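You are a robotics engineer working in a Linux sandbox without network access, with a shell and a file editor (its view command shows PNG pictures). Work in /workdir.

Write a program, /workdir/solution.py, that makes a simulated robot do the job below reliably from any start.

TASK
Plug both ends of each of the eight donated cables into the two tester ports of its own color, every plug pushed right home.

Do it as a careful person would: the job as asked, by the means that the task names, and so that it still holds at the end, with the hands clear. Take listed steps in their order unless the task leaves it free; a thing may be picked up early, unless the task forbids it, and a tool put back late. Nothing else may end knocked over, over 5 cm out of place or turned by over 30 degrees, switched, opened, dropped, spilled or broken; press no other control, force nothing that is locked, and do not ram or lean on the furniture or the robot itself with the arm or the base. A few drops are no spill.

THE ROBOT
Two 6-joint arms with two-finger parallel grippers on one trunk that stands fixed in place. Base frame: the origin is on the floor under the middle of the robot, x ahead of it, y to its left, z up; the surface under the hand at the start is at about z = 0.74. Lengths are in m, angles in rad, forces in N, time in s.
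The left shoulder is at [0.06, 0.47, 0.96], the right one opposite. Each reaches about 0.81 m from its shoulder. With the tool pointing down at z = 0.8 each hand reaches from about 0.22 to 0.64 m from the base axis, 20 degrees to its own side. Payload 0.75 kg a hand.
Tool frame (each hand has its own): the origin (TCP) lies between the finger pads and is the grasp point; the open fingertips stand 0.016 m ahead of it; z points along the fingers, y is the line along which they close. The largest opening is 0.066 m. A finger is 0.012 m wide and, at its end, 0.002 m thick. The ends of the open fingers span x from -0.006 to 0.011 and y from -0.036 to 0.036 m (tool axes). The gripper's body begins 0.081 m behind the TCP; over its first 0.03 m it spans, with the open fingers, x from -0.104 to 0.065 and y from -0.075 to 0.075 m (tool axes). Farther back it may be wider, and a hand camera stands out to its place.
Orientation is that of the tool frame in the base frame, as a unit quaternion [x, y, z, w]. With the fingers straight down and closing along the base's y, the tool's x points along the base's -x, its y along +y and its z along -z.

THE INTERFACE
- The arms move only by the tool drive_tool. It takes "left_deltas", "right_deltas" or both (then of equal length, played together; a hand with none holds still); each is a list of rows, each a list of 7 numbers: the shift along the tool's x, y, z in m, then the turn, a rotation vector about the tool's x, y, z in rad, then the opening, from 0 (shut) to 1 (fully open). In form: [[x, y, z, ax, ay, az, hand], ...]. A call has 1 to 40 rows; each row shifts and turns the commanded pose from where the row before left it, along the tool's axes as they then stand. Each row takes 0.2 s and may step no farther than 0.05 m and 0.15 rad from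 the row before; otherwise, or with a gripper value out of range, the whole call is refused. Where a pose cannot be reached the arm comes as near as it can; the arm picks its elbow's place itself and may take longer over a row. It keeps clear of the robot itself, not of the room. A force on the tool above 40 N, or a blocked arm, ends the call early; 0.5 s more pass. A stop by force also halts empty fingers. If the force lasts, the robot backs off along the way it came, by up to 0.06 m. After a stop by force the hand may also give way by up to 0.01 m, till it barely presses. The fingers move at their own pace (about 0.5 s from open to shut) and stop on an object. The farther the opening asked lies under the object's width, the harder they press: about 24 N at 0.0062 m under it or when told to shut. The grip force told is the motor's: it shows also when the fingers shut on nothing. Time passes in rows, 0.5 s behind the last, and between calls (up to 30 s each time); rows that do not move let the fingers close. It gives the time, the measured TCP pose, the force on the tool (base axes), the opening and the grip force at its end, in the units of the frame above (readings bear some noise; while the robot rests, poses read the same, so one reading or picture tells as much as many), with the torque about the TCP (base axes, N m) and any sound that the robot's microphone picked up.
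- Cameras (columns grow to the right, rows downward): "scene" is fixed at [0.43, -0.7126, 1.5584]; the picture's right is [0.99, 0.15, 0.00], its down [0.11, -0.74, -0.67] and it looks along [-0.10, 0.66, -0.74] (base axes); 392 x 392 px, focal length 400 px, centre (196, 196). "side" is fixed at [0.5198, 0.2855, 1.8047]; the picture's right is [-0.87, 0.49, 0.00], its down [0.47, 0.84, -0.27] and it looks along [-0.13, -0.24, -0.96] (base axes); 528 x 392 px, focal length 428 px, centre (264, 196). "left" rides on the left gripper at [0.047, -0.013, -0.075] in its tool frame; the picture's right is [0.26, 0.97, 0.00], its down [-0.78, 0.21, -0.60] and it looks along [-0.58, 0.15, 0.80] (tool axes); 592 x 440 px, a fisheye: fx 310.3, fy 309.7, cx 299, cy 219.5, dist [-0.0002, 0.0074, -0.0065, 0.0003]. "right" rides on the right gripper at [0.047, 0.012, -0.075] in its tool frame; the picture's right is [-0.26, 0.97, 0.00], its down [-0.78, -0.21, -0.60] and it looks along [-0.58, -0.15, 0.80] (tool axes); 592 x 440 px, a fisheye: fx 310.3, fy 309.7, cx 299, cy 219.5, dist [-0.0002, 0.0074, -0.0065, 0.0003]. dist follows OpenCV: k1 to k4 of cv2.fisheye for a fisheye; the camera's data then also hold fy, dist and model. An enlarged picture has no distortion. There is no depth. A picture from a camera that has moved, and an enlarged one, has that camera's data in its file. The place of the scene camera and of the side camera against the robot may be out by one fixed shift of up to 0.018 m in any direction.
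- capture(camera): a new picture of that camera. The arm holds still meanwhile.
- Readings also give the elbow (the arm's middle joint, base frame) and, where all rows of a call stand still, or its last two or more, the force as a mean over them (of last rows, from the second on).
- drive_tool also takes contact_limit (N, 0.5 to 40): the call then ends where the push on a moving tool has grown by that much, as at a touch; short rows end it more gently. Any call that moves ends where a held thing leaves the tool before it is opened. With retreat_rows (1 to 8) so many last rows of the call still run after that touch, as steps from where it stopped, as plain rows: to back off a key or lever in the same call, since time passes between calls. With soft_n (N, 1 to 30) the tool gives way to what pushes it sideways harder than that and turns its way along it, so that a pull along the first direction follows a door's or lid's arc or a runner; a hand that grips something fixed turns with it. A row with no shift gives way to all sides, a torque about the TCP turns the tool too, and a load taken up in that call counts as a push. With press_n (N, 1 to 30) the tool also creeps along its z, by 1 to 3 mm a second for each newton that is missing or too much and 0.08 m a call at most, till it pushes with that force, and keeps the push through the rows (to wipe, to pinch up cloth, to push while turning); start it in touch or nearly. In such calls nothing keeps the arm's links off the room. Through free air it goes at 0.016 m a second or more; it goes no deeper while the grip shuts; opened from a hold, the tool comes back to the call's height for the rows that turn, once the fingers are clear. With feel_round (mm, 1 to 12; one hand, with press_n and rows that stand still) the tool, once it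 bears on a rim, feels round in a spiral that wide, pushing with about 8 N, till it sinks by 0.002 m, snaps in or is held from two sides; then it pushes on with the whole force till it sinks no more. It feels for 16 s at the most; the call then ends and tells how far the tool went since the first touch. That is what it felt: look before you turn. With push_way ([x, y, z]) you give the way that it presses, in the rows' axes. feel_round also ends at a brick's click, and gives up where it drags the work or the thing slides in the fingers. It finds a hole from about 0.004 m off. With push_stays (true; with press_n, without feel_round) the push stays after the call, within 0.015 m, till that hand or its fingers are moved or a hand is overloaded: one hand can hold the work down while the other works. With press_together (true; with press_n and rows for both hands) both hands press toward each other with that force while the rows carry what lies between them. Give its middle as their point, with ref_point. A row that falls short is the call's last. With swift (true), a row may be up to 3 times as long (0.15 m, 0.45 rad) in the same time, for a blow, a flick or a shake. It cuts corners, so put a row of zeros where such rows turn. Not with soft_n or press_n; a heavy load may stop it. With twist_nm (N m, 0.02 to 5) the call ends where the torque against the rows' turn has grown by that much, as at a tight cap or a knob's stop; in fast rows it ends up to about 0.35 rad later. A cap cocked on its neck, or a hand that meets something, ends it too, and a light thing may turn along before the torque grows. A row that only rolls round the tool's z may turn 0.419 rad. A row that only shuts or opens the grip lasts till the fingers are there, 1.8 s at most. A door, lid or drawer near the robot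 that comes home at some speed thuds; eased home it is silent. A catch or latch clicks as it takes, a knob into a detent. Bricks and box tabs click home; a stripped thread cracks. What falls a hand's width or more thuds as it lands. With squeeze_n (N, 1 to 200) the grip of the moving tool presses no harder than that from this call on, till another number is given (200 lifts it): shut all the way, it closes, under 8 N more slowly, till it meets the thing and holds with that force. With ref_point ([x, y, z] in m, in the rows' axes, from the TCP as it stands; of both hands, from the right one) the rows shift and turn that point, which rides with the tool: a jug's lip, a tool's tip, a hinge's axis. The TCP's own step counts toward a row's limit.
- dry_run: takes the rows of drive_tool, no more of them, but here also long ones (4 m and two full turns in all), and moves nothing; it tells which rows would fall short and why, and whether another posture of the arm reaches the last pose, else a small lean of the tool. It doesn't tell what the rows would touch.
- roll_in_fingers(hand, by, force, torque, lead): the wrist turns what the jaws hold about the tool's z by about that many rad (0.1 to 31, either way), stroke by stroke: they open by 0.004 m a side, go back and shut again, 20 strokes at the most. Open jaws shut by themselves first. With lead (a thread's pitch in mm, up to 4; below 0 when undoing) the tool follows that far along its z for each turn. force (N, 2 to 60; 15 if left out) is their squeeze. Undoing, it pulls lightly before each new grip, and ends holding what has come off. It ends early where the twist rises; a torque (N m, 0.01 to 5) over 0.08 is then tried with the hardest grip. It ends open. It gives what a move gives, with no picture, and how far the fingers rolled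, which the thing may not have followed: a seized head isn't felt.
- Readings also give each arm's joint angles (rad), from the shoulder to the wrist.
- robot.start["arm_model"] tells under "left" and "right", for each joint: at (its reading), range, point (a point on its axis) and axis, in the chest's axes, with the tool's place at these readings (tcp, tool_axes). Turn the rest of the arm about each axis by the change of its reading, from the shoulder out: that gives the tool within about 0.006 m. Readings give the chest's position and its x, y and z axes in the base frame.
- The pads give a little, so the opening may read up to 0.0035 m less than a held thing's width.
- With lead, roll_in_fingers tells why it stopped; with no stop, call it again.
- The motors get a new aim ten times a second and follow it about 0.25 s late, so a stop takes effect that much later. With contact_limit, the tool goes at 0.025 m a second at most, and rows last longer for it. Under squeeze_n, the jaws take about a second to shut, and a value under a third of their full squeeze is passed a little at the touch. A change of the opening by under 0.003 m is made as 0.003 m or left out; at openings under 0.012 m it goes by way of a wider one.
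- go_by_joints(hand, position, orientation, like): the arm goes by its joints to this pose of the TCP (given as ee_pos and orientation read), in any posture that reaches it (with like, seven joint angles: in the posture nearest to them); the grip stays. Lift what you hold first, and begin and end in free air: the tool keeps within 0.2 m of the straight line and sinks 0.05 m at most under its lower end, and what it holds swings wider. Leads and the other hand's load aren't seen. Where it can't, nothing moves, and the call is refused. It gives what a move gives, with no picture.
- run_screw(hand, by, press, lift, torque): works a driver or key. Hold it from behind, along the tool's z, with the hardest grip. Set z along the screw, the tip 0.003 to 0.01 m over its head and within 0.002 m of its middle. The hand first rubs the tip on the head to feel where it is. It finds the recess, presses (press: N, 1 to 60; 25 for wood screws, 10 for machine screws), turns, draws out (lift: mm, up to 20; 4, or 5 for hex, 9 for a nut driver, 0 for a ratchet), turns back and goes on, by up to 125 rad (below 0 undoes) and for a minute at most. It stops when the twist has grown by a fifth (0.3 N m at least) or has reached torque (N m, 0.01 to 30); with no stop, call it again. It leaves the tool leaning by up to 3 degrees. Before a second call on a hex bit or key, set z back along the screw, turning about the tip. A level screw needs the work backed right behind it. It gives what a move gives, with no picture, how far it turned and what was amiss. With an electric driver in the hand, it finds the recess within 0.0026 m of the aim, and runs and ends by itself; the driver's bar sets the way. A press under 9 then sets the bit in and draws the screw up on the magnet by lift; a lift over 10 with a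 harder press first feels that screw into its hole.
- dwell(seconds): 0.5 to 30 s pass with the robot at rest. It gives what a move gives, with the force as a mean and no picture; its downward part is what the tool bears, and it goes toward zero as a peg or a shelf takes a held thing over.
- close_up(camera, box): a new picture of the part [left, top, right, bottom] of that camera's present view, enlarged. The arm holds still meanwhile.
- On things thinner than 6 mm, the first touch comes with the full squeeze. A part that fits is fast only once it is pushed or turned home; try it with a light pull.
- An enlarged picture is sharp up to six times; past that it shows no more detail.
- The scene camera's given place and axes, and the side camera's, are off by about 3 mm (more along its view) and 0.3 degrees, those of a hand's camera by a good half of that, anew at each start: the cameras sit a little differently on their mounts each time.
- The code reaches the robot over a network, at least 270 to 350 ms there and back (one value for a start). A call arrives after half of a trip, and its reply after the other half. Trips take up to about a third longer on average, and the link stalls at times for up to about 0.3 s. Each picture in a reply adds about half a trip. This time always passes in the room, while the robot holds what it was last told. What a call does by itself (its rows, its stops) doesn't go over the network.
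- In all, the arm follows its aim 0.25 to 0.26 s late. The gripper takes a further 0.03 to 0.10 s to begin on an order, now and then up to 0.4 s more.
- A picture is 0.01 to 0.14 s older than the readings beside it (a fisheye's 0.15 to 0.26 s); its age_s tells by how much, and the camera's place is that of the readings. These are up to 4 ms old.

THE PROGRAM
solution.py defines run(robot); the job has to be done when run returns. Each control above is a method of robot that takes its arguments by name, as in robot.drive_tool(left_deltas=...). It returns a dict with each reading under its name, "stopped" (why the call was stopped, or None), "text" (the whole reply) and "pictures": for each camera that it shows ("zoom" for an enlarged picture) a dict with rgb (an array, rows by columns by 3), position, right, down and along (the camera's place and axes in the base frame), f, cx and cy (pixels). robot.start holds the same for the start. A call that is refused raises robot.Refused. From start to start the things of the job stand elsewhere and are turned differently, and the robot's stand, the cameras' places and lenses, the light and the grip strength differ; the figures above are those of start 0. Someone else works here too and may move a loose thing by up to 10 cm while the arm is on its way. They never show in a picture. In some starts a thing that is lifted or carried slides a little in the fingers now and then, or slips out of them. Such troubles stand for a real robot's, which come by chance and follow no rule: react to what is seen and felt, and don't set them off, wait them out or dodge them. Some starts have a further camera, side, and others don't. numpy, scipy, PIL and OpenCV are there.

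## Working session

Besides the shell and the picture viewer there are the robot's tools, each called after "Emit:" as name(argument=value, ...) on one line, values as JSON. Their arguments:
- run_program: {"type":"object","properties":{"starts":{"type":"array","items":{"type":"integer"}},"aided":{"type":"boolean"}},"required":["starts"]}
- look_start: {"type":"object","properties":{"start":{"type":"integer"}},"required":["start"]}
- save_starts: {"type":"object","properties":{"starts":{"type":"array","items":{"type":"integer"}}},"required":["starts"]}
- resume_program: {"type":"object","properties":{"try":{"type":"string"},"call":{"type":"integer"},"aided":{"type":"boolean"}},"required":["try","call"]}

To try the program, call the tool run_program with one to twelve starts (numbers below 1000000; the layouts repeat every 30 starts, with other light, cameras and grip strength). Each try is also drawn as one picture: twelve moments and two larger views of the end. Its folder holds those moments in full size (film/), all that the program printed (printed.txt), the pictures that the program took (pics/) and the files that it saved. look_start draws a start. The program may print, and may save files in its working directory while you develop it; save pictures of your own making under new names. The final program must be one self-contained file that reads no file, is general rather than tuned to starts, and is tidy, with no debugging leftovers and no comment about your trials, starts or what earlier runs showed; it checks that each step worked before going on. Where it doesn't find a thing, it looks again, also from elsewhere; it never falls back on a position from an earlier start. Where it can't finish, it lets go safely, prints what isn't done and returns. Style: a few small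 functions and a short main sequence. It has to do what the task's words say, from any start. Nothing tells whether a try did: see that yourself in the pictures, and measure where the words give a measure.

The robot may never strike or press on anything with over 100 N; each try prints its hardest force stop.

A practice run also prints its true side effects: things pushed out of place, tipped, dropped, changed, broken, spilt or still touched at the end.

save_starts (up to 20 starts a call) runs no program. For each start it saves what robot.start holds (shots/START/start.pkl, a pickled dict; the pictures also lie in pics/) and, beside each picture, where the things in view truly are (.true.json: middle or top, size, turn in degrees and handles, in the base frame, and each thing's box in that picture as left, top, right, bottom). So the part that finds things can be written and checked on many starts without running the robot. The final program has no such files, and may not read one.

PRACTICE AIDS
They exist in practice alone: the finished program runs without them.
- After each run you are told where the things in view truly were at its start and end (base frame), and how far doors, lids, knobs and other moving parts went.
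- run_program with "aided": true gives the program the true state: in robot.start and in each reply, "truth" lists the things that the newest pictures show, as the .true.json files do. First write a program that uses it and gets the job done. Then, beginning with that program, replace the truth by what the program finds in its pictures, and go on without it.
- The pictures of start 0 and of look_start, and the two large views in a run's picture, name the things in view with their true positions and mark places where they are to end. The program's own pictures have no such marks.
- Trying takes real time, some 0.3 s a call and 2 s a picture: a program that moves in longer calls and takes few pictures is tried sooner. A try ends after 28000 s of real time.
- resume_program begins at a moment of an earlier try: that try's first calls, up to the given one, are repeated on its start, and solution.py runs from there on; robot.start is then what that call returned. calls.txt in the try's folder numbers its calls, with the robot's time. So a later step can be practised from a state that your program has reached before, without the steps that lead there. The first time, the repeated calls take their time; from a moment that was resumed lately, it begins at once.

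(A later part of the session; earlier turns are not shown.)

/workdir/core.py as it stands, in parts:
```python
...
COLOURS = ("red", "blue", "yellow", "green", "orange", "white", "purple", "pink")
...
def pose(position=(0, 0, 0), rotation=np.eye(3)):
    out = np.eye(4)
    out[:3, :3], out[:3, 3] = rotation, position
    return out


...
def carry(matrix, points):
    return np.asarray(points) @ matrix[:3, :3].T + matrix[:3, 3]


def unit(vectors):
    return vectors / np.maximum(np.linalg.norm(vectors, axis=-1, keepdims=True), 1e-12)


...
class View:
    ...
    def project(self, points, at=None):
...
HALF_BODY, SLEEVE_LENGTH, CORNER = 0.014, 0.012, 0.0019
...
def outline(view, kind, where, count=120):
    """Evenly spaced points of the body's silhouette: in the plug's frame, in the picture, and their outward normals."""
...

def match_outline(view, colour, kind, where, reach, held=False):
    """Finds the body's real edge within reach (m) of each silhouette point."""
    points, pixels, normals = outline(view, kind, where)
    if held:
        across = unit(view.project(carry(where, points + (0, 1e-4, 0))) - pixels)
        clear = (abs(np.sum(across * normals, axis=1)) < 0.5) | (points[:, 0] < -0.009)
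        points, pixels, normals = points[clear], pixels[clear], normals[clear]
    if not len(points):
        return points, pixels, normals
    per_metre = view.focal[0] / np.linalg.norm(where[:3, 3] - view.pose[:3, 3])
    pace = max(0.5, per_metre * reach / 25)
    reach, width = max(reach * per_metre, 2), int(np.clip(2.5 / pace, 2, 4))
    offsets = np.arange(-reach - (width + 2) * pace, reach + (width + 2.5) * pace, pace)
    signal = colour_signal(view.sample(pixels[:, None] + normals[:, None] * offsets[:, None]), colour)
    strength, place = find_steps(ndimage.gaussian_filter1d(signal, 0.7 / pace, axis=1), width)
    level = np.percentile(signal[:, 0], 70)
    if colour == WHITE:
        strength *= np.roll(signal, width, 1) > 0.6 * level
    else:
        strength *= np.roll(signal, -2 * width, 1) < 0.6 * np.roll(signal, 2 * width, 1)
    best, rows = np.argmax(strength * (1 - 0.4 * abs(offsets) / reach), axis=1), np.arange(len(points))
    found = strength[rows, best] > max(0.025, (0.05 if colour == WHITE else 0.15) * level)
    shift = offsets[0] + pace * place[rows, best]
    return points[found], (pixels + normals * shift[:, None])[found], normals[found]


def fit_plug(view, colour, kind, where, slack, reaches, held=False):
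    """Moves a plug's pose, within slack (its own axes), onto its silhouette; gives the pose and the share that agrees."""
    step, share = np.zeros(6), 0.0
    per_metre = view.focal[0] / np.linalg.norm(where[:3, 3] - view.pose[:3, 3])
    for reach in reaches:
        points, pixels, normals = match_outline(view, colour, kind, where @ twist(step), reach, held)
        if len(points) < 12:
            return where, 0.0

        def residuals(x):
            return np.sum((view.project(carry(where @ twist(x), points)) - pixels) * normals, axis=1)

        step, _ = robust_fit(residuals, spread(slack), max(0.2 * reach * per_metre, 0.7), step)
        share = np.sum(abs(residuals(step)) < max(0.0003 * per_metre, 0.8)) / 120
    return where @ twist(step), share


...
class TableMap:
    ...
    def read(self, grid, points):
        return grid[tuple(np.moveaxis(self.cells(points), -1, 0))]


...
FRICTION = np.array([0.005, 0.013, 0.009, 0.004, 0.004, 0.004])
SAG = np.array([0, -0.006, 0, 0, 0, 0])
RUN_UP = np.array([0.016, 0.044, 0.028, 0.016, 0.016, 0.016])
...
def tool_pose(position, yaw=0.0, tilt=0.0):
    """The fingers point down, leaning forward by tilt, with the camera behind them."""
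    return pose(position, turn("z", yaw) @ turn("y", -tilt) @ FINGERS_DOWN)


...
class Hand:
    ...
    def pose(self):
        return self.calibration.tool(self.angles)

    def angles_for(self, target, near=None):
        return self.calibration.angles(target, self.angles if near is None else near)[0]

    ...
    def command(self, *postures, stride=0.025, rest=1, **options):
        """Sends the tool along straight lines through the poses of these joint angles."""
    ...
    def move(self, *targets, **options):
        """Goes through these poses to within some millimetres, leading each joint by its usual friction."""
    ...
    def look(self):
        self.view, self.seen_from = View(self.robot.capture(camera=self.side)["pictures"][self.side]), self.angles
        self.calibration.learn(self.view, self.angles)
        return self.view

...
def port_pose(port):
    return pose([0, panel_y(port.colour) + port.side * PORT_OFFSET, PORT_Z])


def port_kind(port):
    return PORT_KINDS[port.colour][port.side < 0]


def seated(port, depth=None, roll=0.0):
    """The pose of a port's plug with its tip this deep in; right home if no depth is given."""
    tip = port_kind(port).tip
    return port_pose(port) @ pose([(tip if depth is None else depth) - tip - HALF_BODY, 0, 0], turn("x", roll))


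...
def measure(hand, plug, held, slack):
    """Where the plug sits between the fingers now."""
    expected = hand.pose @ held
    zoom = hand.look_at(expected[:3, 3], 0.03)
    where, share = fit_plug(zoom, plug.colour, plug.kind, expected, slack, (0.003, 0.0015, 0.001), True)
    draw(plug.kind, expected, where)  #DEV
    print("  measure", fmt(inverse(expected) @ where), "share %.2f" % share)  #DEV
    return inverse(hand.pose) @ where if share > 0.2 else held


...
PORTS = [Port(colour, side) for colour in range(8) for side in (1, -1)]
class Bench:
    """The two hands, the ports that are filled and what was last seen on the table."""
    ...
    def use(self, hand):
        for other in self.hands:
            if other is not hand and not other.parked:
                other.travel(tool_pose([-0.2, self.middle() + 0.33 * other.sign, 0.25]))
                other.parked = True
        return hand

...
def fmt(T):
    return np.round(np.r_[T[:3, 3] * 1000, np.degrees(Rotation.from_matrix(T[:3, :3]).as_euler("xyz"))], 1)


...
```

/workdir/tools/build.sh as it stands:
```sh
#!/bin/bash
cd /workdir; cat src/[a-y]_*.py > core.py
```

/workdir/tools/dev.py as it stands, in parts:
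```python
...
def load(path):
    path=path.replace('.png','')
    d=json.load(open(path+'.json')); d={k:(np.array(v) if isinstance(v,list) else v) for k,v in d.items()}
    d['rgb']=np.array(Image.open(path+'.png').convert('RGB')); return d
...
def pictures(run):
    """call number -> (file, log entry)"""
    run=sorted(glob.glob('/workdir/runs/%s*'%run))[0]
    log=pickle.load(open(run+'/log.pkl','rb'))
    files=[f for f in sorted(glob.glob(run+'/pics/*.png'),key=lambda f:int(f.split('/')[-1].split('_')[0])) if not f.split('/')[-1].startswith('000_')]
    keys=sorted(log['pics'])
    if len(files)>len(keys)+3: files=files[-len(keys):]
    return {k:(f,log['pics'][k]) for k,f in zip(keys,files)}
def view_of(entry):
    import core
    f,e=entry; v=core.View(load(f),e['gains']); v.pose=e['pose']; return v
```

```bash
cd /workdir; grep -m1 push runs/019_start2/printed.txt | cut -c300-; python3 - <<'E'
import sys; sys.path[:0]=['/workdir','/workdir/tools']
from core import *
np.set_printoptions(precision=1,suppress=True,linewidth=200,formatter={'float':lambda v:'%6.1f'%v})
D=pickle.load(open('runs/019_start2/log.pkl','rb'))['drives']
for d in D[-6:]: print(d['call'],d['side'],d['rows'],fmt(d['pose']),d['angles'],1000*(d['aim']-d['angles']))
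last=None
for d in D:
    if 247<=d['call']<=262 or 208<=d['call']<=222:
        print(d['call'],d['rows'],'daim',1000*(d['aim']-last['aim']),'dq',1000*(d['angles']-d['before']),'lag',1000*(d['aim']-d['angles']),'%.1f'%(d['t']-last['t']))
    last=d
E
```

```text
2,0.6,-0.7@12/26 11.3,0.6,-0.6@14/21 12.4,0.5,-0.7@15/28 13.7,0.6,-0.4@15/26 16.2,0.6,-0.1@16/24 18.9,0.4,0.1@14/23 20.8,0.6,0.1@12/22 tip [20.8  0.6  0.1] no 
282 right 3 [ -11.4 -118.6   73.9  179.6   39.5  179.5] [   0.8    0.8    1.3   -0.7    0.7    1.4] [  27.8  -27.9   67.8  -66.4  -23.0  101.8]
283 right 3 [ -12.8 -126.7  114.0 -179.0   38.4  179.7] [   0.8    0.7    1.3   -0.7    0.8    1.3] [  39.7  -50.8   77.8  -47.5  -27.7   81.2]
284 right 14 [-181.8 -364.7  259.6  179.3   -0.1 -179.9] [   0.4   -0.1    1.8    0.1    1.4    0.4] [  37.9  -57.0   83.9   -7.4  -30.0   42.2]
285 right 2 [-181.4 -366.1  259.6  179.9    0.2  180.0] [   0.4   -0.1    1.8    0.1    1.4    0.4] [  46.1  -56.5   83.5   -4.5  -38.0   44.2]
286 right 2 [-181.5 -364.8  259.5  179.7    0.0  179.8] [   0.4   -0.1    1.8    0.1    1.4    0.4] [  45.1  -57.9   84.9   -5.6  -38.2   42.0]
287 right 2 [-181.5 -365.0  259.6  179.7    0.2  180.0] [   0.4   -0.1    1.8    0.1    1.4    0.4] [  45.1  -56.5   83.6   -8.3  -36.6   44.0]
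208 5 daim [ -21.7   56.9  -56.1  -25.5  -11.9   10.9] dq [ -25.3   57.1  -59.4  -11.9  -17.7    0.6] lag [  -5.1   -0.4    7.0  -24.4    3.1   29.5] 1.9
209 3 daim [   0.0   -0.0   -0.0    0.0    0.0   -0.0] dq [   0.5    3.0   -2.0   -4.0    6.5    9.0] lag [  -5.7   -3.4    8.9  -20.5   -3.5   20.5] 1.5
211 6 daim [  26.9   14.5 -122.0  381.2  146.0 -230.4] dq [  16.0   14.0 -120.0  365.8  142.4 -213.4] lag [   5.3   -3.0    6.9   -5.0    0.1    3.5] 2.5
214 4 daim [ -61.2  -68.1  -81.7  210.7  -11.4 -277.7] dq [ -49.1  -43.5  -77.2  215.6   -5.3 -282.0] lag [  -6.8  -27.5    2.4   -9.9   -5.9    7.9] 2.6
215 4 daim [ -22.3   49.6  -48.3   29.7   -3.8  -53.3] dq [ -22.6   19.9  -41.5   19.1   -9.8  -43.1] lag [  -6.6    2.2   -4.4    0.7   -0.0   -2.4] 1.6
216 5 daim [  -1.6   -4.8    4.6   -3.3    4.0    1.6] dq [   1.1   -1.7    0.7   -3.7   12.8   -0.8] lag [  -9.3   -0.9   -0.6    1.0   -8.8    0.0] 1.8
217 5 daim [  -2.7   -3.1    3.8    0.3   -8.8    2.4] dq [  -2.2   -0.8   -1.4    8.5   -6.0   -1.4] lag [  -9.9   -3.2    4.7   -7.2  -11.6    3.8] 1.8
218 5 daim [  -0.5   -2.3    5.3   -8.2   -2.8    3.8] dq [  -1.3   -5.5   10.2  -10.3   -8.9    5.6] lag [  -9.1   -0.0   -0.3   -5.0   -5.4    2.0] 1.8
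219 2 daim [  -0.0    6.1  -10.1    4.9    9.1   -5.6] dq [  -1.6    8.5  -15.3    9.8   12.5  -14.2] lag [  -7.6   -2.5    4.9   -9.9   -8.8   10.5] 1.3
220 2 daim [  -4.7    3.6   -7.7    4.4   -4.5   -8.3] dq [  -1.9    3.1   -4.3   -5.6   -2.3    3.3] lag [ -10.3   -2.1    1.5    0.0  -11.0   -1.0] 1.2
221 2 daim [  -3.7    2.4   -6.3    7.8   -2.5  -10.7] dq [  -6.6    1.2   -8.9   23.1   -5.8  -23.8] lag [  -7.5   -0.9    4.0  -15.3   -7.8   12.1] 1.2
222 2 daim [  -2.4    4.4   -7.0   -1.2    0.6   -3.7] dq [  -1.9    3.7   -4.2   -2.9   -2.2   -3.0] lag [  -8.0   -0.1    1.2  -13.6   -4.9   11.5] 1.2
247 3 daim [  -0.0    0.0   -0.0    0.0    0.0   -0.0] dq [  -0.9    0.6   -3.0   38.9   -0.2  -40.4] lag [  -9.9   -0.8   -0.7  -13.9   -6.8   11.3] 1.6
249 9 daim [ 126.6   28.4 -133.3  212.7  496.7  312.3] dq [ 116.8   31.0 -138.0  201.6  498.4  313.0] lag [  -0.1   -3.5    3.9   -2.7   -8.5   10.7] 3.1
252 4 daim [ -55.1  -50.9  -87.2  137.0   38.1 -206.0] dq [ -44.4  -17.6  -89.6  142.8   39.7 -201.1] lag [ -10.7  -36.8    6.3   -8.5  -10.2    5.8] 2.5
253 5 daim [ -21.7   51.9  -51.8   25.6    3.9  -49.0] dq [ -20.5   21.0  -45.4   13.4   -1.7  -38.0] lag [ -11.9   -5.9   -0.1    3.7   -4.6   -5.3] 1.8
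254 7 daim [  -6.9  -12.9    8.9   -0.3   -8.6   -1.3] dq [  -6.8  -15.8    9.8    3.8   -8.2    2.2] lag [ -12.1   -3.0   -1.1   -0.5   -5.0   -8.7] 2.2
255 6 daim [  -0.2    2.9   -1.0   -4.2   -0.4   -3.4] dq [  -3.4    5.2   -2.4    5.2   -5.2  -17.6] lag [  -8.8   -5.3    0.4   -9.9   -0.3    5.5] 2.0
256 7 daim [   3.3   -2.3    1.5   -9.4    4.8   14.1] dq [   6.4   -1.9   -0.3  -19.5    9.2   23.4] lag [ -11.9   -5.7    2.1    0.1   -4.7   -3.9] 2.4
257 2 daim [  -7.3    2.7   -4.0   18.4   -6.0  -20.1] dq [  -7.1    1.1   -0.0    7.7   -8.8   -5.4] lag [ -12.1   -4.1   -1.9   10.8   -1.9  -18.6] 1.2
258 2 daim [  -2.2    5.0  -10.8    5.8    3.8  -11.6] dq [  -1.9    7.5  -12.5   16.8    4.3  -21.0] lag [ -12.4   -6.6   -0.1   -0.1   -2.4   -9.2] 1.2
259 3 daim [  -5.9   -0.9   -1.6   -6.4    0.4    2.8] dq [  -7.6    1.4   -5.7    2.5    7.4   -8.6] lag [ -10.7   -8.9    4.0   -9.0   -9.5    2.1] 1.4
260 3 daim [   2.4    8.4  -15.2    6.2   -0.9  -10.3] dq [   2.9    6.8  -11.9    5.6   -2.6  -10.0] lag [ -11.3   -7.3    0.7   -8.5   -7.7    1.8] 1.4
261 4 daim [ -10.2   -2.5    1.3   -7.5   -1.3    5.7] dq [   1.1    1.2   -1.1   -3.1    0.3    3.3] lag [ -22.6  -10.9    3.0  -12.9   -9.2    4.2] 1.6
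262 4 daim [ -12.0   -3.1    1.6   -5.9   -1.4    3.5] dq [  -0.1    0.2   -0.4    0.2    0.1   -0.3] lag [ -34.5  -14.2    5.0  -19.0  -10.7    8.0] 1.6
```

```bash
cd /workdir; cat > solution.py <<'E'
import sys; sys.path[:0]=['/workdir']
from core import *
np.set_printoptions(precision=1,suppress=True,linewidth=200,formatter={'float':lambda v:'%5.1f'%v})
def run(robot):
    b=Bench(robot); L,R=b.hands; b.use(R); h=R
    h.move(tool_pose([-0.2,-0.2,0.15],0,0.3)); h.look()
    for y,tilt in ((-0.11,0.7),(-0.3,0.35)):
      T=lambda d: tool_pose([-0.12+d,y,0.09],0,tilt)
      q=lambda d: h.angles_for(T(d))
      h.move(T(-0.02)); signs=np.sign(q(0.003)-q(0)); print('dq/mm',(q(0.001)-q(0))*1000,'q',q(0)*10)
      lead=SAG+FRICTION*signs
      def say(tag,d): print(tag,(h.pose[:3,3]-T(d)[:3,3])*1000,1000*(h.angles-q(d)),'%.1f'%h.reply['time_s'])
      for name,opt in (('plain',{}),('soft',dict(soft_n=30))):
        for k in (1,2.5):
          for d in (0,0,0,0.005):
            h.command(q(d)+lead-k*RUN_UP*signs,q(d)+lead,stride=0.01,**opt); say(name+' runup%.1f'%k,d)
        for i in range(1,7):
            d=0.005+0.0015*i; h.command(q(d)+lead,stride=0.01,**opt); say(name+' step    ',d)
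        h.command(q(d)+lead,rest=3,**opt); say(name+' rest    ',d)
E
```

```text
(no output)
```

Emit:
run_program(starts=[2])

```text
start 2: the program ran to its end; ended at 123 s after 65 calls; force stops 0; side effects: none; picture: runs/020_start2/film.png
truly, at the start (base frame, m): red cable middle [0.394, 0.255, 0.743]; red plug middle [0.497, 0.263, 0.745], turned -98.0 degrees; red plug middle [0.484, 0.219, 0.745], turned -98.0 degrees; blue cable middle [0.322, 0.341, 0.743]; blue plug middle [0.417, 0.365, 0.747], turned -89.0 degrees; blue plug middle [0.423, 0.32, 0.747], turned -89.0 degrees; yellow cable middle [0.357, 0.163, 0.743]; yellow plug middle [0.458, 0.18, 0.746], turned -93.0 degrees; yellow plug middle [0.45, 0.136, 0.746], turned -93.0 degrees; green cable middle [0.368, -0.016, 0.743]; green plug middle [0.463, 0.007, 0.746], turned -90.0 degrees; green plug middle [0.468, -0.038, 0.746], turned -90.0 degrees; orange cable middle [0.313, 0.058, 0.743]; orange plug middle [0.424, 0.094, 0.747], turned -78.0 degrees; orange plug middle [0.411, 0.056, 0.747], turned -76.0 degrees; white cable middle [0.366, -0.118, 0.743]
truly, at the end (base frame, m): red cable middle [0.394, 0.255, 0.743]; red plug middle [0.497, 0.263, 0.745], turned -98.0 degrees; red plug middle [0.484, 0.219, 0.745], turned -98.0 degrees; blue cable middle [0.322, 0.341, 0.743]; blue plug middle [0.417, 0.365, 0.747], turned -89.0 degrees; blue plug middle [0.423, 0.32, 0.747], turned -89.0 degrees; yellow cable middle [0.357, 0.163, 0.743]; yellow plug middle [0.458, 0.18, 0.746], turned -93.0 degrees; yellow plug middle [0.45, 0.136, 0.746], turned -93.0 degrees; green cable middle [0.368, -0.016, 0.743]; green plug middle [0.463, 0.007, 0.746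], turned -90.0 degrees; green plug middle [0.468, -0.038, 0.746], turned -90.0 degrees; orange cable middle [0.313, 0.058, 0.743]; orange plug middle [0.424, 0.094, 0.747], turned -78.0 degrees; orange plug middle [0.411, 0.056, 0.747], turned -76.0 degrees; white cable middle [0.366, -0.118, 0.743]

soft rest     [ -0.7   0.9   0.3] [  1.2  -0.9  -0.7   3.7  -1.1  -0.9] 67.0
dq/mm [ -1.6   2.0  -3.4   1.6   0.9  -3.1] q [  5.6   3.0  20.5  -3.3   5.4   9.1]
plain runup1.0 [ -1.4   0.5  -0.1] [ -0.5  -3.1   5.0  11.3  -5.2  -8.6] 71.5
plain runup1.0 [ -2.6   1.2   0.2] [  4.3  -3.7   3.8   8.6   2.0  -2.6] 73.2
plain runup1.0 [ -1.8   0.4   0.0] [ -0.0  -4.2   6.3  10.5  -5.2  -5.4] 75.1
plain runup1.0 [ -2.6   0.1   1.0] [ -1.1  -8.7   8.7  18.2  -4.2  -8.6] 76.9
plain runup2.5 [ -3.5   0.3  -0.6] [  3.2  -5.9  11.9   4.5  -6.6   3.1] 79.5
plain runup2.5 [ -3.0   0.8   1.0] [  2.7  -9.4  10.9   9.3  -6.8  -1.6] 82.1
plain runup2.5 [ -2.1  -0.0   0.4] [ -2.5  -5.8   5.8  21.5  -2.4 -17.2] 84.7
plain runup2.5 [ -1.0   2.0   2.2] [  2.8  -6.4   0.4  11.8   1.0  -2.7] 87.3
plain step     [ -1.8   2.3   1.3] [  5.1  -4.5   0.8   9.7   2.2   1.4] 88.5
plain step     [ -2.0   1.9   0.1] [  5.4  -2.0   2.2   4.7   0.2   6.3] 89.7
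plain step     [ -3.0   2.4   0.3] [  7.2  -4.3   5.3   5.8  -1.4   7.6] 90.9
plain step     [ -2.1   1.9  -0.5] [  5.4  -0.8   3.1   3.5  -1.7   5.8] 92.1
plain step     [ -1.9   2.1   0.7] [  5.3  -3.9   3.4   4.4  -1.8   4.9] 93.3
plain step     [ -2.8   1.5  -0.2] [  5.8  -3.6   6.4   2.5  -2.0   7.2] 94.5
plain rest     [ -2.4   1.5  -0.1] [  5.2  -3.0   5.0   3.2  -1.3   5.9] 96.1
soft runup1.0 [ -2.1   1.1   0.1] [  3.6  -4.1   6.2   3.6  -4.1   3.7] 98.1
soft runup1.0 [ -2.1   1.5   0.6] [  3.5  -5.4   6.1   7.3  -4.5  -1.5] 99.9
soft runup1.0 [ -1.9   0.7   0.0] [  1.2  -3.9   5.7   9.4  -4.2   0.6] 101.8
soft runup1.0 [ -1.7   1.3  -0.0] [ -0.4  -2.5   2.3  21.8  -2.5 -13.0] 103.5
soft runup2.5 [ -2.1   0.7  -0.2] [  1.5  -2.9   4.3  11.5  -1.4  -7.3] 106.2
soft runup2.5 [ -2.1   0.9  -0.5] [  1.5  -1.4   2.6  14.1   0.3  -7.6] 108.8
soft runup2.5 [ -1.6   1.3  -0.3] [  1.7  -2.0   4.1  10.3  -4.9  -5.5] 111.4
soft runup2.5 [ -2.1   0.8  -0.1] [  0.8  -4.4   7.2  11.4  -6.7  -4.8] 114.0
soft step     [ -1.6   0.9   0.1] [ -0.5  -4.1   5.9  14.8  -7.3  -8.7] 115.2
soft step     [ -2.1   0.9  -0.3] [  0.4  -4.1   7.8  13.2  -8.8  -6.2] 116.4
soft step     [ -2.1   1.1  -0.2] [  0.9  -4.0   7.2  13.0  -8.1  -5.5] 117.6
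soft step     [ -2.1   1.2  -0.2] [  1.0  -4.0   7.1  12.6  -7.9  -5.1] 118.8
soft step     [ -2.0   1.2  -0.2] [  1.0  -3.7   6.7  12.5  -7.6  -4.9] 120.0
soft step     [ -2.0   1.8   0.1] [  2.5  -3.6   5.1  12.2  -5.8  -3.5] 121.2
soft rest     [ -1.7   1.9   0.2] [  1.4  -3.5   4.7  15.5  -7.0  -7.0] 122.8
```

```bash
cd /workdir; cat runs/020_start2/printed.txt | head -34
```

```text
dq/mm [ -1.9   1.3  -2.6   0.9  -0.5  -2.8] q [  9.9   6.1  16.3  -9.1   7.6  17.2]
plain runup1.0 [  2.0   1.2  -0.9] [ -2.9   5.5  -6.2  -2.2  -5.1   0.9] 12.5
plain runup1.0 [  0.7  -0.1   0.3] [ -1.2   0.7  -2.9   2.9   1.7   0.1] 14.3
plain runup1.0 [  0.6   0.3  -0.2] [ -1.1   1.7  -2.8   1.6  -0.8   2.3] 16.1
plain runup1.0 [  1.5  -0.1  -0.8] [ -5.1   1.5  -2.2   6.6  -7.3  -3.1] 17.9
plain runup2.5 [  0.1   1.1   0.5] [  0.9   0.5  -2.4  -0.7  -0.8  -0.5] 20.9
plain runup2.5 [ -0.2   2.2  -0.4] [  1.8   4.4  -8.2   6.6   1.1  -4.2] 23.9
plain runup2.5 [  0.4   1.6   0.7] [  2.0   2.4  -5.7  -2.7   2.9   6.8] 26.9
plain runup2.5 [  0.7   1.0   0.9] [ -2.5  -1.0  -4.5  10.8  -3.3  -8.4] 29.9
plain step     [ -0.2   1.9   0.3] [  0.2   0.7  -5.2  10.0  -2.8  -7.2] 31.1
plain step     [ -0.2   1.2  -0.4] [ -0.6   0.7  -2.3   7.4  -4.9  -4.3] 32.4
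plain step     [ -0.5   0.6  -0.3] [ -0.6  -0.8   0.3   6.6  -4.8  -1.3] 33.6
plain step     [ -0.6  -0.1  -0.2] [ -0.9  -1.9   2.1   6.2  -3.3  -1.6] 34.8
plain step     [ -1.0   0.5   0.0] [  0.2  -2.4   2.1   6.3  -4.1  -0.4] 36.0
plain step     [ -0.2  -0.1   0.5] [ -1.3  -2.4   0.6   7.7  -2.0  -4.1] 37.2
plain rest     [ -0.0   0.1   0.5] [ -1.9  -2.8   0.8   7.6  -4.2  -3.8] 38.8
soft runup1.0 [ -0.2   0.5   0.3] [  0.6   0.6  -3.8   6.6   3.2  -1.7] 40.8
soft runup1.0 [  0.3   2.1   2.4] [  0.6  -4.0  -0.5  -3.3  -5.9   4.5] 42.6
soft runup1.0 [ -0.7   0.4   0.8] [  2.0  -1.3  -1.3   3.5   3.9   2.0] 44.4
soft runup1.0 [ -1.0  -0.1   0.4] [ -0.2  -4.2   4.2   5.7  -3.9   3.8] 46.2
soft runup2.5 [ -0.9   0.5   0.4] [  1.3  -2.3   2.4   0.6  -2.5  10.7] 49.2
soft runup2.5 [ -0.2   0.4   0.3] [ -0.4  -1.9   2.1   0.0  -4.9   6.1] 52.2
soft runup2.5 [ -0.5   0.0   0.8] [ -0.5  -4.5   5.1  -0.4  -5.8   4.7] 55.2
soft runup2.5 [ -0.4   0.6   0.2] [ -0.5  -1.2  -1.1   8.5  -2.2  -4.3] 58.2
soft step     [ -0.9   2.0   0.7] [  2.0  -1.0  -2.3   5.3  -2.8  -3.5] 59.4
soft step     [ -1.4   2.1   0.2] [  3.8   0.7  -3.4   5.2   0.6  -0.4] 60.6
soft step     [ -1.2   1.0   0.4] [  2.2  -1.7   0.5   3.8  -1.1   0.1] 61.8
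soft step     [ -1.2   0.9   0.7] [  2.0  -2.7   1.0   4.0  -0.9  -0.4] 63.0
soft step     [ -0.5   0.4   0.7] [  0.9  -1.4  -1.0   4.8   1.6  -1.0] 64.2
soft step     [ -1.0   0.7   0.3] [  1.9  -0.7  -0.6   3.7   1.1  -0.8] 65.4
soft rest     [ -0.7   0.9   0.3] [  1.2  -0.9  -0.7   3.7  -1.1  -0.9] 67.0
dq/mm [ -1.6   2.0  -3.4   1.6   0.9  -3.1] q [  5.6   3.0  20.5  -3.3   5.4   9.1]
plain runup1.0 [ -1.4   0.5  -0.1] [ -0.5  -3.1   5.0  11.3  -5.2  -8.6] 71.5
plain runup1.0 [ -2.6   1.2   0.2] [  4.3  -3.7   3.8   8.6   2.0  -2.6] 73.2
```

```bash
cd /workdir; python3 - <<'E'
s=open('src/c_plug.py').read()
s=s.replace('''def match_outline(view, colour, kind, where, reach, held=False):
    """Finds the body's real edge within reach (m) of each silhouette point."""
    points, pixels, normals = outline(view, kind, where)
    if held:
        across = unit(view.project(carry(where, points + (0, 1e-4, 0))) - pixels)
        clear = (abs(np.sum(across * normals, axis=1)) < 0.5) | (points[:, 0] < -0.009)
        points, pixels, normals = points[clear], pixels[clear], normals[clear]
''','''def match_outline(view, colour, kind, where, reach, part):
    """Finds the body's real edge within reach (m) of each silhouette point of that part: all, ends or rear."""
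    points, pixels, normals = outline(view, kind, where)
    if part != "all":
        across = unit(view.project(carry(where, points + (0, 1e-4, 0))) - pixels)
        clear = (points[:, 0] < -0.009) | (abs(np.sum(across * normals, axis=1)) < 0.5 if part == "ends" else points[:, 0] < -0.004)
        points, pixels, normals = points[clear], pixels[clear], normals[clear]
''')
s=s.replace("slack, reaches, held=False):",'slack, reaches, part="all"):').replace("reach, held)","reach, part)")
open('src/c_plug.py','w').write(s)
s=open('src/f_act.py').read()
s=s.replace("(0.003, 0.0015, 0.001), True)",'(0.003, 0.0015, 0.001), "ends")')
open('src/f_act.py','w').write(s)
E
bash tools/build.sh; cat > tools/t_port.py <<'E'
import sys; sys.path[:0]=['/workdir','/workdir/tools']
from dev import *
from core import *
def port_fit(v,port):
    k=port_kind(port); best=(0,0)
    for d in (k.tip-0.001,k.tip-0.005):
        w,sh=fit_plug(v,port.colour,k,seated(port,d),[0.004,4e-4,4e-4,1e-3,0.01,0.01],(0.003,0.002,0.0015),"rear")
        best=max(best,(sh,w[0,3]+HALF_BODY))
    return best
for run,lo,hi in (('017',130,500),('019_start2',87,260),('019_start0',200,500)):
  for n,e in pictures(run).items():
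    if lo<n<hi and e[1]['kind']=='look' and e[1]['tool'][2,3]>0.17 and e[1]['tool'][0,3]>-0.18:
        v=view_of(e); y=e[1]['tool'][1,3]
        print(run,n,*['%s%+d %.2f/%4.1f |'%(COLOURS[p.colour][:3],p.side,port_fit(v,p)[0],1000*port_fit(v,p)[1]) for p in PORTS if abs(port_pose(p)[1,3]-y)<0.13])
E
python3 tools/t_port.py
```

```text
017 135 red+1 0.30/ 0.0 | red-1 0.30/-0.0 | blu+1 0.00/ 0.0 | blu-1 0.00/ 0.0 | yel+1 0.00/ 0.0 | yel-1 0.00/ 0.0 |
017 151 red+1 0.30/-0.2 | red-1 0.30/ 0.1 | blu+1 0.00/ 0.0 | blu-1 0.00/ 0.0 | yel+1 0.00/ 0.0 | yel-1 0.00/ 0.0 |
017 190 red+1 0.30/-0.2 | red-1 0.30/ 0.0 | blu+1 0.32/ 0.1 | blu-1 0.00/ 0.0 | yel+1 0.00/ 0.0 | yel-1 0.00/ 0.0 |
017 226 blu+1 0.30/-0.1 | blu-1 0.31/-0.2 | yel+1 0.00/ 0.0 | yel-1 0.00/ 0.0 | gre+1 0.00/ 0.0 | gre-1 0.00/ 0.0 |
017 242 blu+1 0.30/-0.2 | blu-1 0.31/-0.2 | yel+1 0.00/ 0.0 | yel-1 0.00/ 0.0 | gre+1 0.00/ 0.0 | gre-1 0.00/ 0.0 |
017 280 blu+1 0.30/-0.0 | blu-1 0.31/ 0.0 | yel+1 0.25/ 1.2 | yel-1 0.00/ 0.0 | gre+1 0.00/ 0.0 | gre-1 0.00/ 0.0 |
017 354 blu+1 0.26/-0.3 | blu-1 0.29/-0.3 | yel+1 0.26/ 0.6 | yel-1 0.00/ 0.0 | gre+1 0.00/ 0.0 | gre-1 0.00/ 0.0 |
017 363 whi-1 0.00/ 0.0 | pur+1 0.00/ 0.0 | pur-1 0.00/ 0.0 | pin+1 0.00/ 0.0 | pin-1 0.00/ 0.0 |
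017 378 whi-1 0.00/ 0.0 | pur+1 0.00/ 0.0 | pur-1 0.00/ 0.0 | pin+1 0.00/ 0.0 | pin-1 0.00/ 0.0 |
017 394 whi-1 0.00/ 0.0 | pur+1 0.00/ 0.0 | pur-1 0.00/ 0.0 | pin+1 0.00/ 0.0 | pin-1 0.00/ 0.0 |
017 436 whi-1 0.00/ 0.0 | pur+1 0.00/ 0.0 | pur-1 0.00/ 0.0 | pin+1 0.00/ 0.0 | pin-1 0.28/-0.6 |
017 471 whi+1 0.00/ 0.0 | whi-1 0.00/ 0.0 | pur+1 0.00/ 0.0 | pur-1 0.00/ 0.0 | pin+1 0.32/-1.3 | pin-1 0.26/-0.5 |
017 486 whi+1 0.00/ 0.0 | whi-1 0.00/ 0.0 | pur+1 0.00/ 0.0 | pur-1 0.00/ 0.0 | pin+1 0.32/-1.3 | pin-1 0.27/-0.6 |
019_start2 91 blu+1 0.00/ 0.0 | blu-1 0.00/ 0.0 | yel+1 0.26/-2.3 | yel-1 0.00/ 0.0 | gre+1 0.00/ 0.0 | gre-1 0.00/ 0.0 |
019_start2 102 blu+1 0.00/ 0.0 | blu-1 0.00/ 0.0 | yel+1 0.25/-2.7 | yel-1 0.00/ 0.0 | gre+1 0.00/ 0.0 | gre-1 0.00/ 0.0 |
019_start2 185 ora+1 0.00/ 0.0 | ora-1 0.00/ 0.0 | whi+1 0.00/ 0.0 | whi-1 0.00/ 0.0 | pur+1 0.00/ 0.0 | pur-1 0.00/ 0.0 |
019_start2 200 ora+1 0.00/ 0.0 | ora-1 0.00/ 0.0 | whi+1 0.00/ 0.0 | whi-1 0.00/ 0.0 | pur+1 0.00/ 0.0 | pur-1 0.00/ 0.0 |
019_start2 239 ora+1 0.00/ 0.0 | ora-1 0.00/ 0.0 | whi+1 0.00/ 0.0 | whi-1 0.31/-0.0 | pur+1 0.00/ 0.0 | pur-1 0.00/ 0.0 |
019_start0 207 blu+1 0.00/ 0.0 | blu-1 0.00/ 0.0 | yel+1 0.26/ 0.7 | yel-1 0.00/ 0.0 | gre+1 0.00/ 0.0 | gre-1 0.00/ 0.0 |
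019_start0 285 blu+1 0.00/ 0.0 | blu-1 0.00/ 0.0 | yel+1 0.26/-0.1 | yel-1 0.00/ 0.0 | gre+1 0.00/ 0.0 | gre-1 0.00/ 0.0 |
019_start0 331 ora+1 0.00/ 0.0 | ora-1 0.00/ 0.0 | whi+1 0.00/ 0.0 | whi-1 0.00/ 0.0 | pur+1 0.00/ 0.0 | pur-1 0.00/ 0.0 |
019_start0 346 ora+1 0.00/ 0.0 | ora-1 0.00/ 0.0 | whi+1 0.00/ 0.0 | whi-1 0.00/ 0.0 | pur+1 0.00/ 0.0 | pur-1 0.00/ 0.0 |
019_start0 385 ora+1 0.00/ 0.0 | ora-1 0.00/ 0.0 | whi+1 0.00/ 0.0 | whi-1 0.31/-0.6 | pur+1 0.00/ 0.0 | pur-1 0.00/ 0.0 |
019_start0 421 yel+1 0.26/ 0.1 | yel-1 0.26/-0.7 | gre+1 0.00/ 0.0 | gre-1 0.00/ 0.0 | ora+1 0.00/ 0.0 | ora-1 0.00/ 0.0 |
019_start0 445 yel+1 0.26/-0.1 | yel-1 0.26/-0.6 | gre+1 0.00/ 0.0 | gre-1 0.00/ 0.0 | ora+1 0.00/ 0.0 | ora-1 0.00/ 0.0 |
019_start0 461 yel+1 0.27/-0.4 | yel-1 0.26/-0.6 | gre+1 0.00/ 0.0 | gre-1 0.00/ 0.0 | ora+1 0.00/ 0.0 | ora-1 0.00/ 0.0 |
```

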